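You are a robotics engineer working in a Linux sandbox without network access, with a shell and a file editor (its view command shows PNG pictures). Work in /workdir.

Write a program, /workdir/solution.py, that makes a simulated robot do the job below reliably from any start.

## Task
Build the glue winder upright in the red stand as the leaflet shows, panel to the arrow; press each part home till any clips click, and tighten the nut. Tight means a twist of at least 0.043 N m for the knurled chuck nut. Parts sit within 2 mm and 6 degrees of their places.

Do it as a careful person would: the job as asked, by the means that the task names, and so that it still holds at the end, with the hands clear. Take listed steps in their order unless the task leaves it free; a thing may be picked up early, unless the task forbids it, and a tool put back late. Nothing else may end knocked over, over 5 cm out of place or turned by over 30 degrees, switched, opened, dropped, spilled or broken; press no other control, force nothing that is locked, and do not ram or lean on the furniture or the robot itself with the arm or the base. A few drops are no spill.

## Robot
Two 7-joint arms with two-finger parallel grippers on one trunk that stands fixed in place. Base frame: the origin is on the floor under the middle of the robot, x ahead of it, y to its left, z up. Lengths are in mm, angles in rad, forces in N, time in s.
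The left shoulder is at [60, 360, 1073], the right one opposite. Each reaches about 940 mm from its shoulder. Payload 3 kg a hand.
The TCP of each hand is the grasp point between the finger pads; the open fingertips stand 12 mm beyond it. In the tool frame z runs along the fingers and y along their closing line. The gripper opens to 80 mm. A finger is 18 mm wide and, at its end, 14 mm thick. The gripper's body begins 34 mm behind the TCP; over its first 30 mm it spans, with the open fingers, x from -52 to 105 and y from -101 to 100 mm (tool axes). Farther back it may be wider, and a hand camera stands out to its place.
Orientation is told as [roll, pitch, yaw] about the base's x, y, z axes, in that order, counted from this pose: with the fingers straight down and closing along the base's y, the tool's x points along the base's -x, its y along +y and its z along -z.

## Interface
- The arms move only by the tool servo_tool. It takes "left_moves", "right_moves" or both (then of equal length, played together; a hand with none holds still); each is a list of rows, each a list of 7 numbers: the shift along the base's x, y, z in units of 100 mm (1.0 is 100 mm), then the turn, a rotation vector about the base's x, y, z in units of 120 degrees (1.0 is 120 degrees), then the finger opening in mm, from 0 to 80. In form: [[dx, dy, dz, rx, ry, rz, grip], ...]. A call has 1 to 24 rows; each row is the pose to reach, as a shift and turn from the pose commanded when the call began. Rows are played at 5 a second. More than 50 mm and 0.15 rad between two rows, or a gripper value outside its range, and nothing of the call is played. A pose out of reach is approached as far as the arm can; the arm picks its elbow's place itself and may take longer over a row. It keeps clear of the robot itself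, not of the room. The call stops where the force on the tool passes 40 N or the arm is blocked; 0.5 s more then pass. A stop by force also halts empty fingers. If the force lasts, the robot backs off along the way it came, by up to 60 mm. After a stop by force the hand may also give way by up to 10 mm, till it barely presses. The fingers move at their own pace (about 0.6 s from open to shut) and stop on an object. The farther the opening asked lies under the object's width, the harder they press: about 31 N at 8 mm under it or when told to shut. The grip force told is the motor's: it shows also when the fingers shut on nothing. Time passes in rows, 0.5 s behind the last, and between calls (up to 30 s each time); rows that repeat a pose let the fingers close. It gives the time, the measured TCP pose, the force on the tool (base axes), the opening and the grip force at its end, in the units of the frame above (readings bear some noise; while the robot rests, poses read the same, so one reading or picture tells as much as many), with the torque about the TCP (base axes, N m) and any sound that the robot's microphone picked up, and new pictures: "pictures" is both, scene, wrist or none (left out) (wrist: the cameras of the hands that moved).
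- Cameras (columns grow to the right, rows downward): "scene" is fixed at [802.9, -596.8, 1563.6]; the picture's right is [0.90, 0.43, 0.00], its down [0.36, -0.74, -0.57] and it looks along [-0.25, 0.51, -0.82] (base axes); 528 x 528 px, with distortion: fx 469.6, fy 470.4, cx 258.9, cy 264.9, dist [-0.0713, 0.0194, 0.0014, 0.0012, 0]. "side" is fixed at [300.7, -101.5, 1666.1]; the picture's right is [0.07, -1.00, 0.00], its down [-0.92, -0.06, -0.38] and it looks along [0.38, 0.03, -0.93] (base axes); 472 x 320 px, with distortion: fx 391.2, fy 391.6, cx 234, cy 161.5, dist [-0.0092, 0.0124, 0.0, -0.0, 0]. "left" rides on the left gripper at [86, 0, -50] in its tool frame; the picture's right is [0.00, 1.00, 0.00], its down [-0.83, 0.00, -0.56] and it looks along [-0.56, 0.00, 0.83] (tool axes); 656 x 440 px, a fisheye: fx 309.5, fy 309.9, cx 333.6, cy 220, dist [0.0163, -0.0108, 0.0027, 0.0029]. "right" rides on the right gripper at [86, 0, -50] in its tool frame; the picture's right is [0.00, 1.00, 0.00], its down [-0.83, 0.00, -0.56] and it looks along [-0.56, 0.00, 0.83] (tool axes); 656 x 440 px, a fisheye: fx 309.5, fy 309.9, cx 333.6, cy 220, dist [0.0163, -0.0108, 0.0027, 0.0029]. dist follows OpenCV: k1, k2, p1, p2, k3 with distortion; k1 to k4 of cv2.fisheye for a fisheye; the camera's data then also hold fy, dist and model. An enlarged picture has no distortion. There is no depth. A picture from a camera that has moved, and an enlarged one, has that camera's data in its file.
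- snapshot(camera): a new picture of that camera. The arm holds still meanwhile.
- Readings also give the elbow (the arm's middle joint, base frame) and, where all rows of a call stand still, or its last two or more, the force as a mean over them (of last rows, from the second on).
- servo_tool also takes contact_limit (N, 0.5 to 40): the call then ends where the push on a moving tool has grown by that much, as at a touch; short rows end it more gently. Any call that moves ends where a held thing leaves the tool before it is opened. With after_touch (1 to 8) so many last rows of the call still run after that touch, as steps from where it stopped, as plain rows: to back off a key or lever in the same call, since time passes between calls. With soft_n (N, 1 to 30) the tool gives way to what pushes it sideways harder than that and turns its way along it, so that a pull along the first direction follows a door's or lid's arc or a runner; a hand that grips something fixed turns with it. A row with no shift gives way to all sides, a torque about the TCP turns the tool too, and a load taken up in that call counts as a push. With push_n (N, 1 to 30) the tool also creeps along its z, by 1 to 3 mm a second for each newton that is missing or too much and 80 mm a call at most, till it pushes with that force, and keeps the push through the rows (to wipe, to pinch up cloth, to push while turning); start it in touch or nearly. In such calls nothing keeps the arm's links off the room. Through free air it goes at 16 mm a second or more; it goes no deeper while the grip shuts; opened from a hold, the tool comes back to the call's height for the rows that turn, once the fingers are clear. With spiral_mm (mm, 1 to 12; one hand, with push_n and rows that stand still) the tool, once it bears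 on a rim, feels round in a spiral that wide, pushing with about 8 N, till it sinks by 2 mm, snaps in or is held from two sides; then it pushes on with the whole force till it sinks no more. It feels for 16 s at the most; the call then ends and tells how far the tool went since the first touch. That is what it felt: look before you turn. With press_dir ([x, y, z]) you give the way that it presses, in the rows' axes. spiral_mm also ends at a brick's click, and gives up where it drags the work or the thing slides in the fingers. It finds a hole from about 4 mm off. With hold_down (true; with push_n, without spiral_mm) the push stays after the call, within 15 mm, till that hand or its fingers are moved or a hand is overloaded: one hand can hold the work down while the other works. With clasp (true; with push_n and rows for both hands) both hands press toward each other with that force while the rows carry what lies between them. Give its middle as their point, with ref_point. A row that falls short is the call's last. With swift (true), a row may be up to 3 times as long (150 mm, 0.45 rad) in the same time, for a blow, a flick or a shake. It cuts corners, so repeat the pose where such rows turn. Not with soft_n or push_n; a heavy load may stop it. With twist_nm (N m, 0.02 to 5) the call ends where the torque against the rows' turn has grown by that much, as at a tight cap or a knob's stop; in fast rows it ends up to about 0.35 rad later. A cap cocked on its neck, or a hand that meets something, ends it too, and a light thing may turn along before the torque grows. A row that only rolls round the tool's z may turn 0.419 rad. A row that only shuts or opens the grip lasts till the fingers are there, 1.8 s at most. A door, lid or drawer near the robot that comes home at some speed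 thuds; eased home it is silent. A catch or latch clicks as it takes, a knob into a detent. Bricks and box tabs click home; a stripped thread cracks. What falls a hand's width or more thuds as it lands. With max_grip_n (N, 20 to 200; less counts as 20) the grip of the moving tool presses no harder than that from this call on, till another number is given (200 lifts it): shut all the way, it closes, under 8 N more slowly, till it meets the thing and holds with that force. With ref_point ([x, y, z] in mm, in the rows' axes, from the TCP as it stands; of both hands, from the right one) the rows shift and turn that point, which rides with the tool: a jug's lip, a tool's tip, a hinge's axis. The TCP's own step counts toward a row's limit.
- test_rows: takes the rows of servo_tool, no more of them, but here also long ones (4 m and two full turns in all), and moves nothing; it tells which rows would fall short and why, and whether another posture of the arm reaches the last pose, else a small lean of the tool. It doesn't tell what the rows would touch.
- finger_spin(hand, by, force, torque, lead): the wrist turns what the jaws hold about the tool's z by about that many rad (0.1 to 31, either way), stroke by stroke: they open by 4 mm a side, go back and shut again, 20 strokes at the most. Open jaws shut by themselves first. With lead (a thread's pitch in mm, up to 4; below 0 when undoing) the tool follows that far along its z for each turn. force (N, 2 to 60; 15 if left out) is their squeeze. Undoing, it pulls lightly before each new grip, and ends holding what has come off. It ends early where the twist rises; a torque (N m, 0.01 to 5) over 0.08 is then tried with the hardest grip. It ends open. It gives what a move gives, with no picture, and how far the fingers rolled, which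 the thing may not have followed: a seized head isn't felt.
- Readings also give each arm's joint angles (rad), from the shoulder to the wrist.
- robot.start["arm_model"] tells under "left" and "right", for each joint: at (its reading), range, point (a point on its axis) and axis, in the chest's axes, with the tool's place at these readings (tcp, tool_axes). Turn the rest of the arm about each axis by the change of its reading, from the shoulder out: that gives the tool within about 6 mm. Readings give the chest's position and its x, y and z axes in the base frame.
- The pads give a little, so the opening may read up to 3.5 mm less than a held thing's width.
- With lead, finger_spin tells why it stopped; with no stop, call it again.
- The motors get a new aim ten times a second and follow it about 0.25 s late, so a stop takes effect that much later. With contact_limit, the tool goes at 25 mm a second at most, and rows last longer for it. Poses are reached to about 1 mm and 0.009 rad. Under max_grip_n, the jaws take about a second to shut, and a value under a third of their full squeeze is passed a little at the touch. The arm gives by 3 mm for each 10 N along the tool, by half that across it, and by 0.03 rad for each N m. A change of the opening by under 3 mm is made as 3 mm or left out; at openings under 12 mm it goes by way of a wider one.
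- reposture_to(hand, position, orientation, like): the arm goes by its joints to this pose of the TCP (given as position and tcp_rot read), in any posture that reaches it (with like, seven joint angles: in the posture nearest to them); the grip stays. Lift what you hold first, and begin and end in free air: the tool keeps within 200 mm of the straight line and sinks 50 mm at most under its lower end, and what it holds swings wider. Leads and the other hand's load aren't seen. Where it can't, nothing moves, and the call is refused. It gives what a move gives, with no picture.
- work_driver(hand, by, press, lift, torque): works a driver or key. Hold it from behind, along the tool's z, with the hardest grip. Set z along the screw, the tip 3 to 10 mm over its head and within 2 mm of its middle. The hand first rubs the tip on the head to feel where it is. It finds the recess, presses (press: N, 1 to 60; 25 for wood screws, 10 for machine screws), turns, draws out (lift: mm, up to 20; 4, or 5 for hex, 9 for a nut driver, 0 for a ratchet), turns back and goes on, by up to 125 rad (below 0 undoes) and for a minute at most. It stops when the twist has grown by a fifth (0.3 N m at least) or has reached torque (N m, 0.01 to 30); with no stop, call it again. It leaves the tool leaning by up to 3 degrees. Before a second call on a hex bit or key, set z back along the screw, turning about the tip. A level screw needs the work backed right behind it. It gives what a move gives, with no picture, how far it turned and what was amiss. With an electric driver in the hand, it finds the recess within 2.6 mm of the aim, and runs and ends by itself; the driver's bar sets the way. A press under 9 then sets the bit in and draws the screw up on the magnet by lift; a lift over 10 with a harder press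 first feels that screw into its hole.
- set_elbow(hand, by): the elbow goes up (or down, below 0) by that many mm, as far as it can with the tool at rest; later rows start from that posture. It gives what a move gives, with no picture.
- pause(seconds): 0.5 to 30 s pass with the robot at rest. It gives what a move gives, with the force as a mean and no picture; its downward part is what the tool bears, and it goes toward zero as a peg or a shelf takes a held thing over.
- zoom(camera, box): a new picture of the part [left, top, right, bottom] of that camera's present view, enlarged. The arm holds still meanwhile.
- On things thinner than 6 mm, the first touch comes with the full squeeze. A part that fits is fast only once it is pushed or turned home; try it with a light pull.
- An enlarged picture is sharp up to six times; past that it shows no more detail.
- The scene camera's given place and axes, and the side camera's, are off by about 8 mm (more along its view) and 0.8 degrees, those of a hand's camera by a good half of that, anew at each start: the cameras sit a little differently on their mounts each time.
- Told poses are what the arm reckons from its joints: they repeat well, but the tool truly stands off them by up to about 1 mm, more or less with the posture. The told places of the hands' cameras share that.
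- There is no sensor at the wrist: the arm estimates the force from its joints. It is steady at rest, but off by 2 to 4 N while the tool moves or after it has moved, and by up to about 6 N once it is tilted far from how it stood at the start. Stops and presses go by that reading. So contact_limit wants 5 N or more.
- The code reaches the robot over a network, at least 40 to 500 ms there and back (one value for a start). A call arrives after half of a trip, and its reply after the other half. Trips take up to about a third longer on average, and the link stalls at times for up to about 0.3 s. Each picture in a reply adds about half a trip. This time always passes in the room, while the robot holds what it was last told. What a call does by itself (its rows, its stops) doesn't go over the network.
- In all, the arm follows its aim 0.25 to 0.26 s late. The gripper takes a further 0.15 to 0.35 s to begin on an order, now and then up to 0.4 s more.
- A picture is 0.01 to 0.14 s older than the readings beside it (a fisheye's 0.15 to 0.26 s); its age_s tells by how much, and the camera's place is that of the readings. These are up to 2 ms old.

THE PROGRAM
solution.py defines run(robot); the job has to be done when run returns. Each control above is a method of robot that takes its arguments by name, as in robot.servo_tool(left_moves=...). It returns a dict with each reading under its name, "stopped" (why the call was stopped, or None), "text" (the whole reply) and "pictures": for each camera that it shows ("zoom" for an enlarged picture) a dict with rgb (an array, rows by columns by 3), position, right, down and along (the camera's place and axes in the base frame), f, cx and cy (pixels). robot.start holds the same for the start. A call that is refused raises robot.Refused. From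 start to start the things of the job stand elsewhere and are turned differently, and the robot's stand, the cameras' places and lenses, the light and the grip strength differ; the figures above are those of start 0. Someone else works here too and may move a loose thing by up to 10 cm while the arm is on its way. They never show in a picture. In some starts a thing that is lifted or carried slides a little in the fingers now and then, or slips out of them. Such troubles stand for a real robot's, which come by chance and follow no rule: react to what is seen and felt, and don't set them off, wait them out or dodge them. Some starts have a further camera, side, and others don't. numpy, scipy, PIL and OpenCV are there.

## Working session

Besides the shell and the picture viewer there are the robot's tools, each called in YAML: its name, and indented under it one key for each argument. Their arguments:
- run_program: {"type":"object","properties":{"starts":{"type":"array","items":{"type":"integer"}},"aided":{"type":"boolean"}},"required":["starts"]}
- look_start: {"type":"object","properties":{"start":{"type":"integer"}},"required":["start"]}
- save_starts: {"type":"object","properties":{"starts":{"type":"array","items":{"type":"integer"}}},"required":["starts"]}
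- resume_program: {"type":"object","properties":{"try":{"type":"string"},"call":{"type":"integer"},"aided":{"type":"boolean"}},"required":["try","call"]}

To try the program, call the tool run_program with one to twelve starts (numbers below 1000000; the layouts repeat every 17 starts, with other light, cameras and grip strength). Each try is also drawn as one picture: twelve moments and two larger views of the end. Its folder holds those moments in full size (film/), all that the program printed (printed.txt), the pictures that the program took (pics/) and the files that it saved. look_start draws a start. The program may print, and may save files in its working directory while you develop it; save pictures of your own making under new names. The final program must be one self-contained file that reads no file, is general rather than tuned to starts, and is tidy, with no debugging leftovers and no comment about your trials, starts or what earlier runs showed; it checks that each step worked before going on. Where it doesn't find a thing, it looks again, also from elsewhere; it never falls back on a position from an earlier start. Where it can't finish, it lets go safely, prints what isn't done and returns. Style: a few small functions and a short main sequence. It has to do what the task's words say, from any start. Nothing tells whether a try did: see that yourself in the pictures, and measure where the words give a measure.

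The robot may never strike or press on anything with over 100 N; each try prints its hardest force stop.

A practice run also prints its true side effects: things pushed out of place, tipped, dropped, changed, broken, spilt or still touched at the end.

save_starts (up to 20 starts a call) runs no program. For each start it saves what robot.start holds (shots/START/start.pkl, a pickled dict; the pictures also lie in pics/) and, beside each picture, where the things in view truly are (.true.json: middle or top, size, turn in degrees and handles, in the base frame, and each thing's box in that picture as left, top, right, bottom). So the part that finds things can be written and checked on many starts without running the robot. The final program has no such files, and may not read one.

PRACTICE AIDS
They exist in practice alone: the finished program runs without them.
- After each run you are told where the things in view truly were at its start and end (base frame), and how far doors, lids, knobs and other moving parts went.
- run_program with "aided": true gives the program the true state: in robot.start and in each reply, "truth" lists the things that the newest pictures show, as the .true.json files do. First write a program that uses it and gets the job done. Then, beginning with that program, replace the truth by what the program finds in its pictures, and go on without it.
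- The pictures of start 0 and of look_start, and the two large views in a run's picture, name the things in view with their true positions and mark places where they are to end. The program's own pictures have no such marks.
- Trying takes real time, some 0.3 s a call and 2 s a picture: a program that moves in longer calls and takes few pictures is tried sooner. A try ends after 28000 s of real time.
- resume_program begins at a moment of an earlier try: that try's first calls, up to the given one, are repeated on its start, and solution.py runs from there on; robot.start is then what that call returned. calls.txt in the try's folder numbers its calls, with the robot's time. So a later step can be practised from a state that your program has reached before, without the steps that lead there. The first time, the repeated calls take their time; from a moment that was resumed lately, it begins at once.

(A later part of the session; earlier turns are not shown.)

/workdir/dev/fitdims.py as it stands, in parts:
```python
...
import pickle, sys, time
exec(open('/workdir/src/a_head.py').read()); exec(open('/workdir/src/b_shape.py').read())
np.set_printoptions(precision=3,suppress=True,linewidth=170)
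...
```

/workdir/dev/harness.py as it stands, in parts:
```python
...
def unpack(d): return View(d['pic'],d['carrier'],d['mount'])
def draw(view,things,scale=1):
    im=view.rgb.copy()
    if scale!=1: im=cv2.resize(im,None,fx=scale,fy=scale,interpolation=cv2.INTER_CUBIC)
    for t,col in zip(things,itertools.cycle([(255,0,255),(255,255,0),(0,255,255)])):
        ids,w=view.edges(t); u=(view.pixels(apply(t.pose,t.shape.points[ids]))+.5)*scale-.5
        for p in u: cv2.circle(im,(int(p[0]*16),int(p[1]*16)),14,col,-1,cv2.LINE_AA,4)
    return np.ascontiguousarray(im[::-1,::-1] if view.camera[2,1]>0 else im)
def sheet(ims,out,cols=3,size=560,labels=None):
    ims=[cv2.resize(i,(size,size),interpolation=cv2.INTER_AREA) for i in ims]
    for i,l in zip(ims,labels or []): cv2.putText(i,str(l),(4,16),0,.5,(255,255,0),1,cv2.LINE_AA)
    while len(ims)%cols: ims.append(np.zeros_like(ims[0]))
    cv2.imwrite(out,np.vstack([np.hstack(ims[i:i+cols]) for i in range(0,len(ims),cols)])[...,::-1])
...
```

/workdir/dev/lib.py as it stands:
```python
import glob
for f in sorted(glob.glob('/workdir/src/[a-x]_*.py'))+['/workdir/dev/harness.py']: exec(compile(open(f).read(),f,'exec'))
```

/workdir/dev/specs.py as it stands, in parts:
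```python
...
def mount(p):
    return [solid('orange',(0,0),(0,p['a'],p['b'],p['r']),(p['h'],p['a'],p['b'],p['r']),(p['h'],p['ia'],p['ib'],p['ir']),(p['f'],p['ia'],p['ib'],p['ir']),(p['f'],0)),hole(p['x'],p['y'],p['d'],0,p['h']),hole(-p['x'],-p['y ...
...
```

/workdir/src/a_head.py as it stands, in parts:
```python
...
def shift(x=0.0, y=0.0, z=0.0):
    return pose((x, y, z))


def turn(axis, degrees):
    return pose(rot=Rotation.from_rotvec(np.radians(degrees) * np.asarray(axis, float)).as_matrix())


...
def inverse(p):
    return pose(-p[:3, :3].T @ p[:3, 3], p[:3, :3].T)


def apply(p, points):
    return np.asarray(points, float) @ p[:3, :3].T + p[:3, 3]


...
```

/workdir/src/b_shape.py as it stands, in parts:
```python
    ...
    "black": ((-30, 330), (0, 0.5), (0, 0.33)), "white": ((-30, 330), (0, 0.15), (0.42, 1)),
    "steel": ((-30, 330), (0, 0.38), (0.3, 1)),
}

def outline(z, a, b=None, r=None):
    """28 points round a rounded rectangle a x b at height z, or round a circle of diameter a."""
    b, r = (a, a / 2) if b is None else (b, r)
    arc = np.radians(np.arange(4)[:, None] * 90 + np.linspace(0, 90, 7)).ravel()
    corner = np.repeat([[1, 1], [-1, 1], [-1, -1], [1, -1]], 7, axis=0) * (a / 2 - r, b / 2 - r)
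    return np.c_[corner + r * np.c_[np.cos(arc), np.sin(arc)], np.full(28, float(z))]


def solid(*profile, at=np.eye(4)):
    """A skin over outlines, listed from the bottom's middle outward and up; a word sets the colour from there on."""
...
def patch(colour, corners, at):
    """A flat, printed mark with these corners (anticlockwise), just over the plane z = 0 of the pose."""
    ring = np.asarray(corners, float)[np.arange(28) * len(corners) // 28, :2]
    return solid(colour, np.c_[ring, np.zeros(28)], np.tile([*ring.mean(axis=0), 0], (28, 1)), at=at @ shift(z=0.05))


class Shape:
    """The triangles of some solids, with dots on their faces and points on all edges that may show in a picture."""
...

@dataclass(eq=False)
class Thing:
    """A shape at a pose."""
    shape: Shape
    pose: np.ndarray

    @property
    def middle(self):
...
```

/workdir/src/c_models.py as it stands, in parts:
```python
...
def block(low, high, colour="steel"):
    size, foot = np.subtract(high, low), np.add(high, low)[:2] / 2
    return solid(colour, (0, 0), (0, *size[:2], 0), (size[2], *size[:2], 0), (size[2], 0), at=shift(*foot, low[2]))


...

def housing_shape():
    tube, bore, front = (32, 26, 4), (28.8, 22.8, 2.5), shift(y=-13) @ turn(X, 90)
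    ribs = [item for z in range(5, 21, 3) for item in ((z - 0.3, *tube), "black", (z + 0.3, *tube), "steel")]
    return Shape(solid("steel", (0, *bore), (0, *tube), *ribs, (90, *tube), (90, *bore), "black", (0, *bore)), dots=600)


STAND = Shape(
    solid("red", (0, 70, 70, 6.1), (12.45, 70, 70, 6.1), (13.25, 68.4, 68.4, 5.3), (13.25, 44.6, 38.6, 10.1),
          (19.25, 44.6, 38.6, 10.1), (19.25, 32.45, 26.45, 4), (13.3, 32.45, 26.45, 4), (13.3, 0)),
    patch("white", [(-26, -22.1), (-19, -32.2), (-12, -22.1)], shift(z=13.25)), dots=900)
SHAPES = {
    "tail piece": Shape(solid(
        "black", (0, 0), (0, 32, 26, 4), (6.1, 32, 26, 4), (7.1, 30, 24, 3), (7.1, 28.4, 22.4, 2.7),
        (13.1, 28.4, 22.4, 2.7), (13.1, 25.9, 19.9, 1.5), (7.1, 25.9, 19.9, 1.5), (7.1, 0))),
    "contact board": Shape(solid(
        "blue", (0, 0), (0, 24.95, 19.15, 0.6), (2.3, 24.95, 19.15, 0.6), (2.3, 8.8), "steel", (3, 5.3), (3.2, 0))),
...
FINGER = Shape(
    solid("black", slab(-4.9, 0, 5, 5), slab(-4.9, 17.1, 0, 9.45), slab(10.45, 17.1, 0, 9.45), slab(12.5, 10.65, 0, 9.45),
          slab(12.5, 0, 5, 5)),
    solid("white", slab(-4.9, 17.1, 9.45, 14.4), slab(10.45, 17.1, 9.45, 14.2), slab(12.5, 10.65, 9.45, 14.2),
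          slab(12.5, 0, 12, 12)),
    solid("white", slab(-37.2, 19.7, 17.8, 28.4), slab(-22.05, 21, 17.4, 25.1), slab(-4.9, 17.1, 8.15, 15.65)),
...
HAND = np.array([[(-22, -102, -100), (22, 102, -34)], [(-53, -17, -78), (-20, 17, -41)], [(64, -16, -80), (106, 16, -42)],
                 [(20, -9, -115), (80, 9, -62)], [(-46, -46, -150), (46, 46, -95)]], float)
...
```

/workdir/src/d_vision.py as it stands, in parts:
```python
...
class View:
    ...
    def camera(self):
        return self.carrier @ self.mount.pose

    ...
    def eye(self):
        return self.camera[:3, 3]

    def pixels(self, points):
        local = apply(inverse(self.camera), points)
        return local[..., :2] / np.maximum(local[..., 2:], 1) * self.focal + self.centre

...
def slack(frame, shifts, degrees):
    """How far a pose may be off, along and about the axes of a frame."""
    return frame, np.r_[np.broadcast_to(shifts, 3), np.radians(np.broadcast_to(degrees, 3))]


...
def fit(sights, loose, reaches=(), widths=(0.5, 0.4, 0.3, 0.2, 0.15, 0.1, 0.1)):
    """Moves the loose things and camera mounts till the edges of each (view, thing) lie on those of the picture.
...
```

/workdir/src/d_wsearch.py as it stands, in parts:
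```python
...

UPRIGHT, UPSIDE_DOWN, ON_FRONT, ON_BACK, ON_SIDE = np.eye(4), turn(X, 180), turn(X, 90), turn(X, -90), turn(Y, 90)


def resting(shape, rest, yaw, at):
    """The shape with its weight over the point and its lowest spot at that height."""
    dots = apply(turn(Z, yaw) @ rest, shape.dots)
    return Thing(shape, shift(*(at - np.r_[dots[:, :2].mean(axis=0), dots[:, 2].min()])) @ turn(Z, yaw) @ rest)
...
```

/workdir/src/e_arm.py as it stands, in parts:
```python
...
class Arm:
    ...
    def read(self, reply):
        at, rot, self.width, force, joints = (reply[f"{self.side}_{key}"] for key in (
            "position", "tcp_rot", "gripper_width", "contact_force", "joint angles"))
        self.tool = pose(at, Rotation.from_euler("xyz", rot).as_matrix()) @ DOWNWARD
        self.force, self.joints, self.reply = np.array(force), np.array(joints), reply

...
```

```bash
cd /workdir && python3 - <<'EOF'
exec(open('/workdir/dev/lib.py').read())
o=pickle.load(open('runs/011_start0/hand.pkl','rb')); ims=[]
H=Shape(*[block(*b) for b in HAND],spacing=2)
for d,tool,w in o:
    v=unpack(d); F=[Thing(FINGER,tool@turn(Z,k)@shift(y=w/2)) for k in(0,180)]
    fit([(v,f) for f in F],{v.mount:slack(v.mount.pose,1,.7)},(10,3))
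    im=draw(v,[Thing(H,tool)]); ims.append(im)
    if len(ims)==1:
        xs,zs=np.meshgrid(np.arange(-70,130,.25),np.arange(-160,40,.25))
        r=cv2.remap(v.rgb,v.pixels(apply(tool,np.stack([xs,0*xs-15,zs],-1))).astype(np.float32),None,cv2.INTER_CUBIC)
        r[::40]=(255,255,0); r[:,::40]=(255,255,0); r[640]=(255,0,0); r[:,280]=(255,0,0); ims.append(r)
print(len(o)); sheet(ims,'pics/crop.png',2,800)
EOF
```

```text
3
```

View /workdir/pics/crop.png

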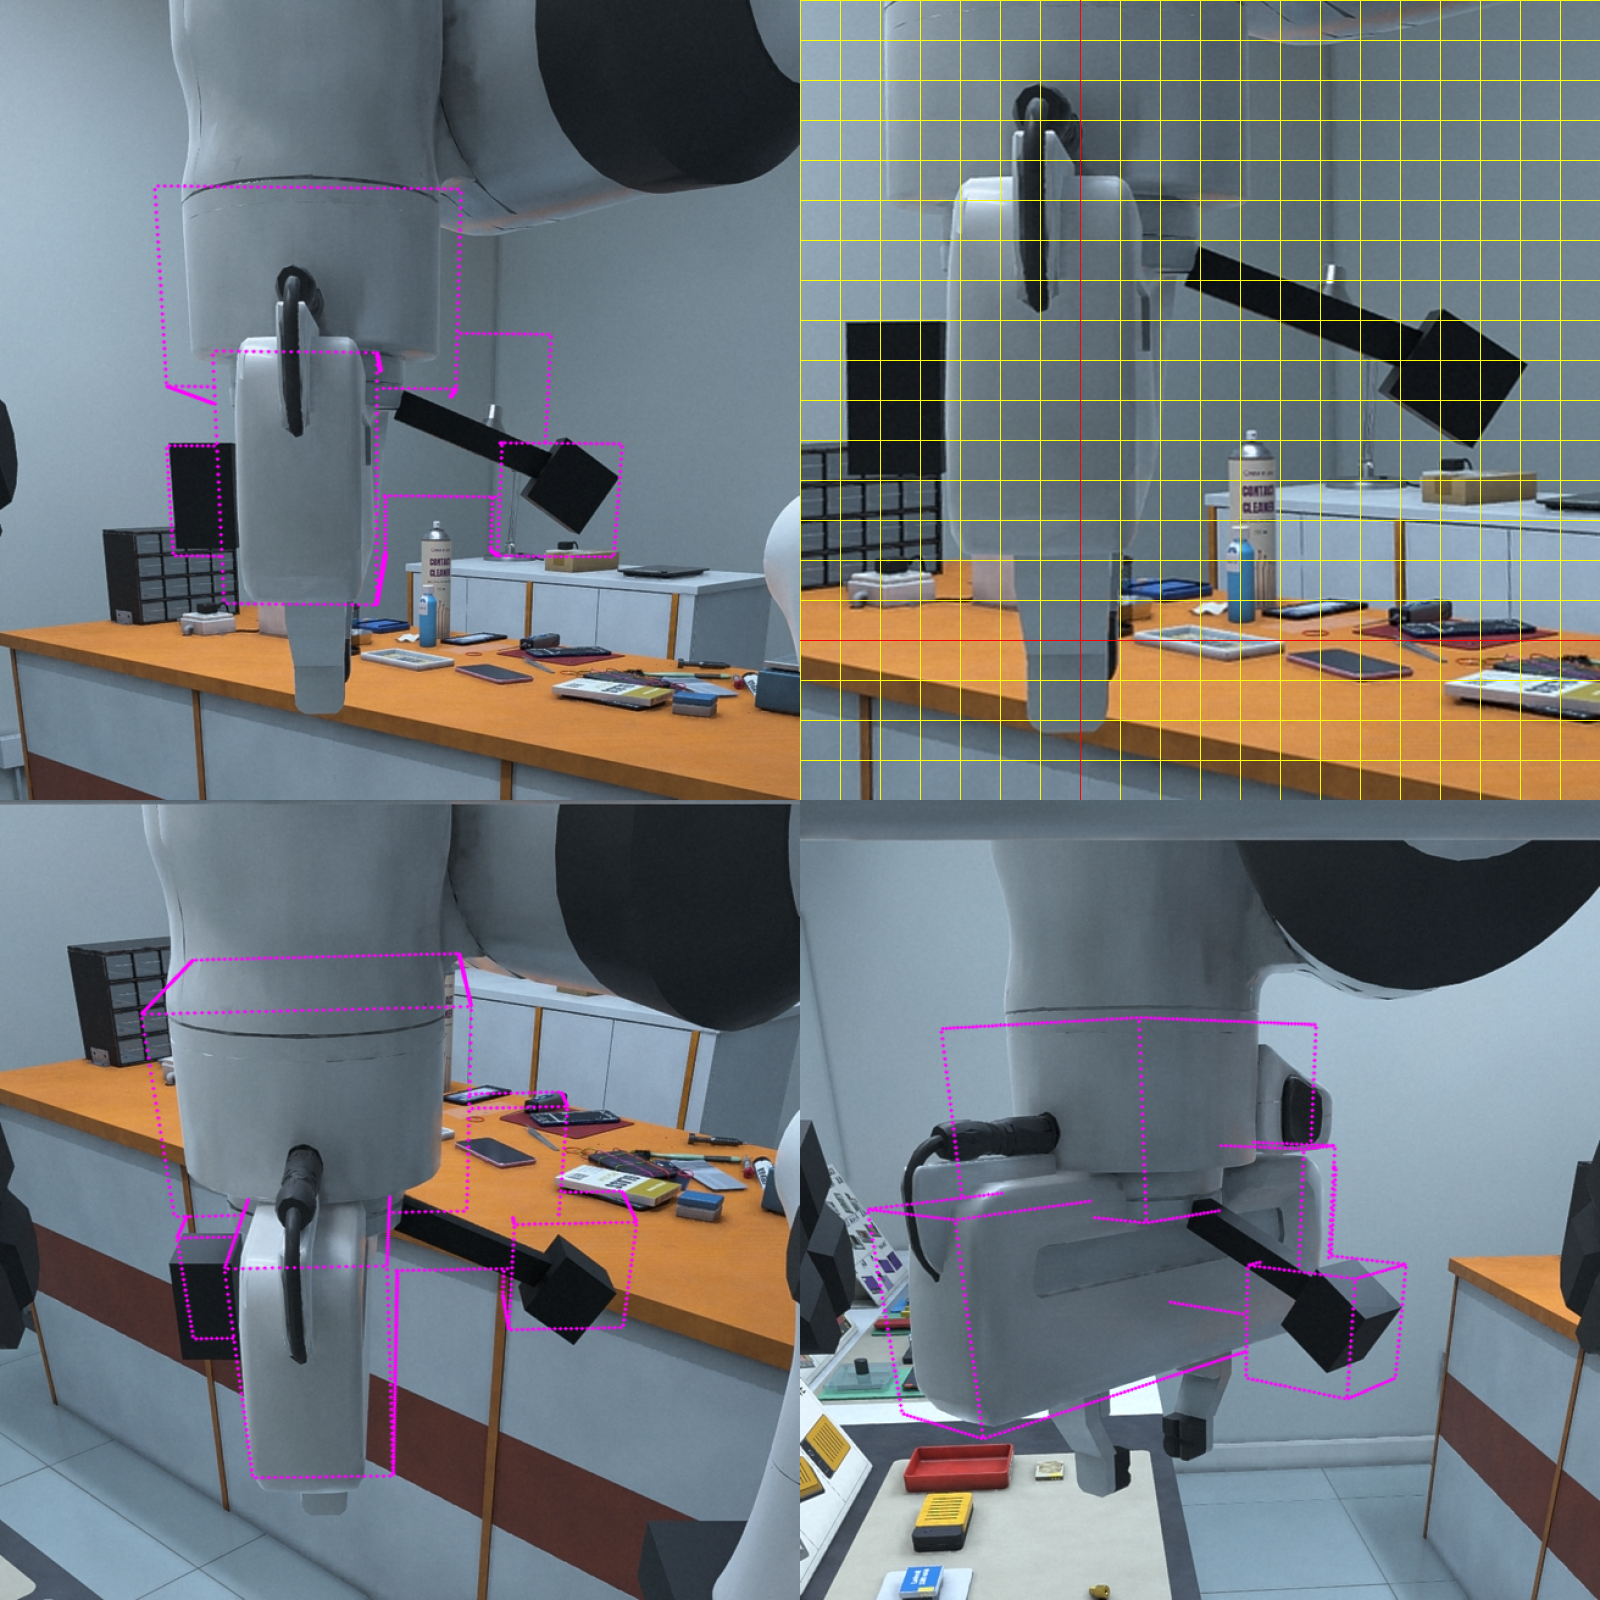

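```bash
cd /workdir && python3 - <<'EOF'
exec(open('/workdir/dev/lib.py').read())
o=pickle.load(open('runs/011_start0/hand.pkl','rb'))
res=pickle.load(open('dev/cal1.pkl','rb'))
d,tool,w=o[1]; v=unpack(d); F=[Thing(FINGER,tool@turn(Z,k)@shift(y=w/2)) for k in(0,180)]
fit([(v,f) for f in F],{v.mount:slack(v.mount.pose,1,.7)},(10,3))
def ray(px):
    u=655-np.array(px)*656/800; e=apply(inverse(tool),v.eye); r=tool[:3,:3].T@v.camera[:3,:3]@np.r_[(u-v.centre)/v.focal,1]; return e,r
for px,z in(((170,558),-42),((169,464),-77),((178,438),-77),((529,541),-46),((574,541),-46),((323,714),12.5),((305,689),-34)):
    e,r=ray(px); print(px,e+r*(z-e[2])/r[2])
EOF
```

```text
(170, 558) [-58.24  34.89 -42.  ]
(169, 464) [-51.97  38.31 -77.  ]
(178, 438) [-52.93  14.77 -77.  ]
(529, 541) [ 69.75  34.71 -46.  ]
(574, 541) [ 85.52  35.33 -46.  ]
(323, 714) [-6.02 54.59 12.5 ]
(305, 689) [ -4.92 109.08 -34.  ]
```

```bash
cd /workdir && python3 - <<'EOF'
import re
p='src/b_shape.py'; s=open(p).read()
s=s.replace('''    "steel": ((-30, 330), (0, 0.38), (0.3, 1)),
''','''    "steel": ((-30, 330), (0, 0.38), (0.3, 1)), "grey": ((-30, 330), (0, 0.38), (0.2, 1)),
    "any": ((-30, 330), (0, 1), (0, 1)),
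''')
s=s.replace('\n\n\n\n\n@dataclass(eq=False)\nclass Thing','\n\n\n@dataclass(eq=False)\nclass Thing')
open(p,'w').write(s)

p='src/c_models.py'; s=open(p).read()
a=s.index('def housing_shape'); b=s.index('STAND = ')
s=s[:a]+'''def housing_shape():
    tube, bore, front = (32, 26, 4), (28.8, 22.8, 2.5), shift(y=-13) @ turn(X, 90)
    ribs = [item for z in np.arange(5.1, 21, 3) for item in ((z - 0.3, *tube), "any", (z + 0.3, *tube), "grey")]
    return Shape(solid("grey", (0, *bore), (0, *tube), *ribs, (90, *tube), (90, *bore), "any", (0, *bore)),
                 patch("black", [(-10, 25), (10, 25), (10, 84), (-10, 84)], front),
                 *[patch("blue", outline(0, 10), front @ shift(y=z, z=0.3)) for z in (33, 74)], dots=900)


'''+s[b:]
a=s.index('HAND = '); 
s=s[:a]+'''HAND = np.array([[(-21, -102, -100), (21, 102, -34)], [(-53, -20, -78), (-20, 20, -41)], [(70, -14, -84), (97, 14, -46)],
                 [(97, -14, -78), (108, 14, -55)], [(20, -9, -100), (80, 9, -66)], [(-46, -46, -150), (46, 46, -100)]], float)
PALM = Shape(*[block(*box) for box in HAND[:5]], spacing=50)

HOLDER = solid("steel", (0, 13), (24, 13), (24, 3))
ROD_IN_HOLDER = Shape(HOLDER, solid("any", (24, 1.86), (94.2, 1.86), (94.2, 0)))
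BOLTS = Shape(block((-11, -53, 0), (11, 53, 3)), *[solid("steel", (3, 9), (7, 9), (7, 0), at=shift(y=y)) for y in (-44.5, 44.5)],
              dots=500)
BOARD = Shape(solid("any", (0, 140, 260, 6), (5, 140, 260, 6), (5, 0)), spacing=4)
LEAFLET = Shape(solid("white", (-2, 0), (-2, 420, 326, 0), (0, 420, 326, 0), (0, 0), at=turn(X, 54) @ shift(y=163)),
                spacing=8, dots=2500)
'''
open(p,'w').write(s)
EOF
cat > src/c_parts.py <<'EOF'


@dataclass(eq=False)
class Part:
    """What the leaflet tells of a part. Heights on it count from its bottom, those in the build from the stand's foot."""
    name: str
    colour: str  # by which it is sought
    seat: float  # the height of its bottom in the build
    gates: dict  # the parts that guide it on its way down, each with the height of its bottom when it gets there
    zone: tuple  # the heights on it between which the pads may hold it
    sides: tuple = ()  # the turns of a hand that closes along its y for which it fits the fingers; none if it is round
    press: float = 8.0
    rests: tuple = (UPRIGHT,)  # how it is likely to lie

    @property
    def shape(self):
        return SHAPES[self.name]


ACROSS_Y, ACROSS_X = (0, 180), (90, 270)
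PARTS = {part.name: part for part in [
    Part("tail piece", "black", 13.3, {"stand": 19.25}, (7.6, 13.1), ACROSS_Y + ACROSS_X),
    Part("contact board", "blue", 20.4, {"tail piece": 26.4}, (1.0, 2.3), ACROSS_Y),
    Part("cell sleeve", "white", 22.7, {"tail piece": 26.4}, (12, 27.1), ACROSS_Y + ACROSS_X, rests=(ON_FRONT,)),
    Part("cell", "green", 23.5, {"cell sleeve": 49.8}, (27, 32.3), rests=(UPRIGHT, ON_FRONT)),
    Part("control board", "green", 57.3, {"cell sleeve": 64.5}, (-2.5, 2.45), ACROSS_Y),
    Part("motor mount", "orange", 59.8, {"cell sleeve": 64.5}, (2, 13.9), ACROSS_Y + ACROSS_X),
    Part("motor", "steel", 64.8, {"motor mount": 73.7}, (10, 20.4), ACROSS_Y + ACROSS_X),
    Part("gearbox", "gold", 78.0, {"motor": 87.6}, (3, 18.3), ACROSS_Y + ACROSS_X),
    Part("bearing", "blue", 96.5, {"gearbox": 121.4}, (0.6, 5.2)),
    Part("housing", "grey", 20.4, {"gearbox": 96.4, "motor mount": 73.7, "tail piece": 26.4}, (64, 90),
         ACROSS_Y + ACROSS_X, press=25, rests=(ON_FRONT, ON_BACK)),
    Part("nose piece", "black", 104.6, {"gearbox": 121.4, "housing": 110.4}, (6.3, 10.4), ACROSS_Y + ACROSS_X, press=25),
    Part("chuck body", "gold", 116.0, {"gearbox": 121.4}, (0.8, 10), press=15, rests=(ON_FRONT,)),
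    Part("collet", "copper", 125.0, {"chuck body": 134.7}, (10.2, 13.1)),
    Part("rod", "steel", 126.0, {"collet": 138.2}, (66, 94)),
    Part("nut", "blue", 126.0, {"rod": 220.2, "chuck body": 134.7}, (3, 15.6)),
]}
EOF
python3 - <<'EOF'
p='/workdir/src/d_wsearch.py'; s=open(p).read()
s=s.replace('''UPRIGHT, UPSIDE_DOWN, ON_FRONT, ON_BACK, ON_SIDE = np.eye(4), turn(X, 180), turn(X, 90), turn(X, -90), turn(Y, 90)


''','')
open(p,'w').write(s)
p='/workdir/src/c_parts.py'; s=open(p).read()
s=s.replace('''

@dataclass(eq=False)
class Part:''','''
UPRIGHT, UPSIDE_DOWN, ON_FRONT, ON_BACK, ON_SIDE = np.eye(4), turn(X, 180), turn(X, 90), turn(X, -90), turn(Y, 90)


@dataclass(eq=False)
class Part:''',1)
open(p,'w').write(s)
EOF
cat > dev/board.py <<'EOF'
exec(open('/workdir/dev/lib.py').read())
res=pickle.load(open('dev/cal1.pkl','rb')); ims=[]
for k in (19,26,29):
    f=f'runs/010_start{k}/survey.pkl'; o=pickle.load(open(f,'rb')); S=res[f,'right'][1]; views=[]
    for s,c,d in o['tiles']:
        v=unpack(d); v.mount.pose=res[f,s][0]; views.append(v)
    xs,ys=np.meshgrid(np.arange(-340,340,.8),np.arange(220,-260,-.8)); P=apply(S,np.stack([xs,ys,0*xs+3],-1)); out=np.zeros(xs.shape+(3,),np.uint8); best=np.full(xs.shape,1e9)
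    for v in views:
        u=v.pixels(P).astype(np.float32); e=np.abs(u-328).max(axis=2); m=(e<best)&(e<325); out[m]=cv2.remap(v.rgb,u,None,cv2.INTER_LINEAR)[m]; best[m]=e[m]
    ims.append(out)
cv2.imwrite('pics/crop.png',np.vstack([np.hstack(ims[:2]),np.hstack([ims[2],ims[2]*0])])[...,::-1])
EOF
python3 dev/board.py
```

```text
(no output)
```

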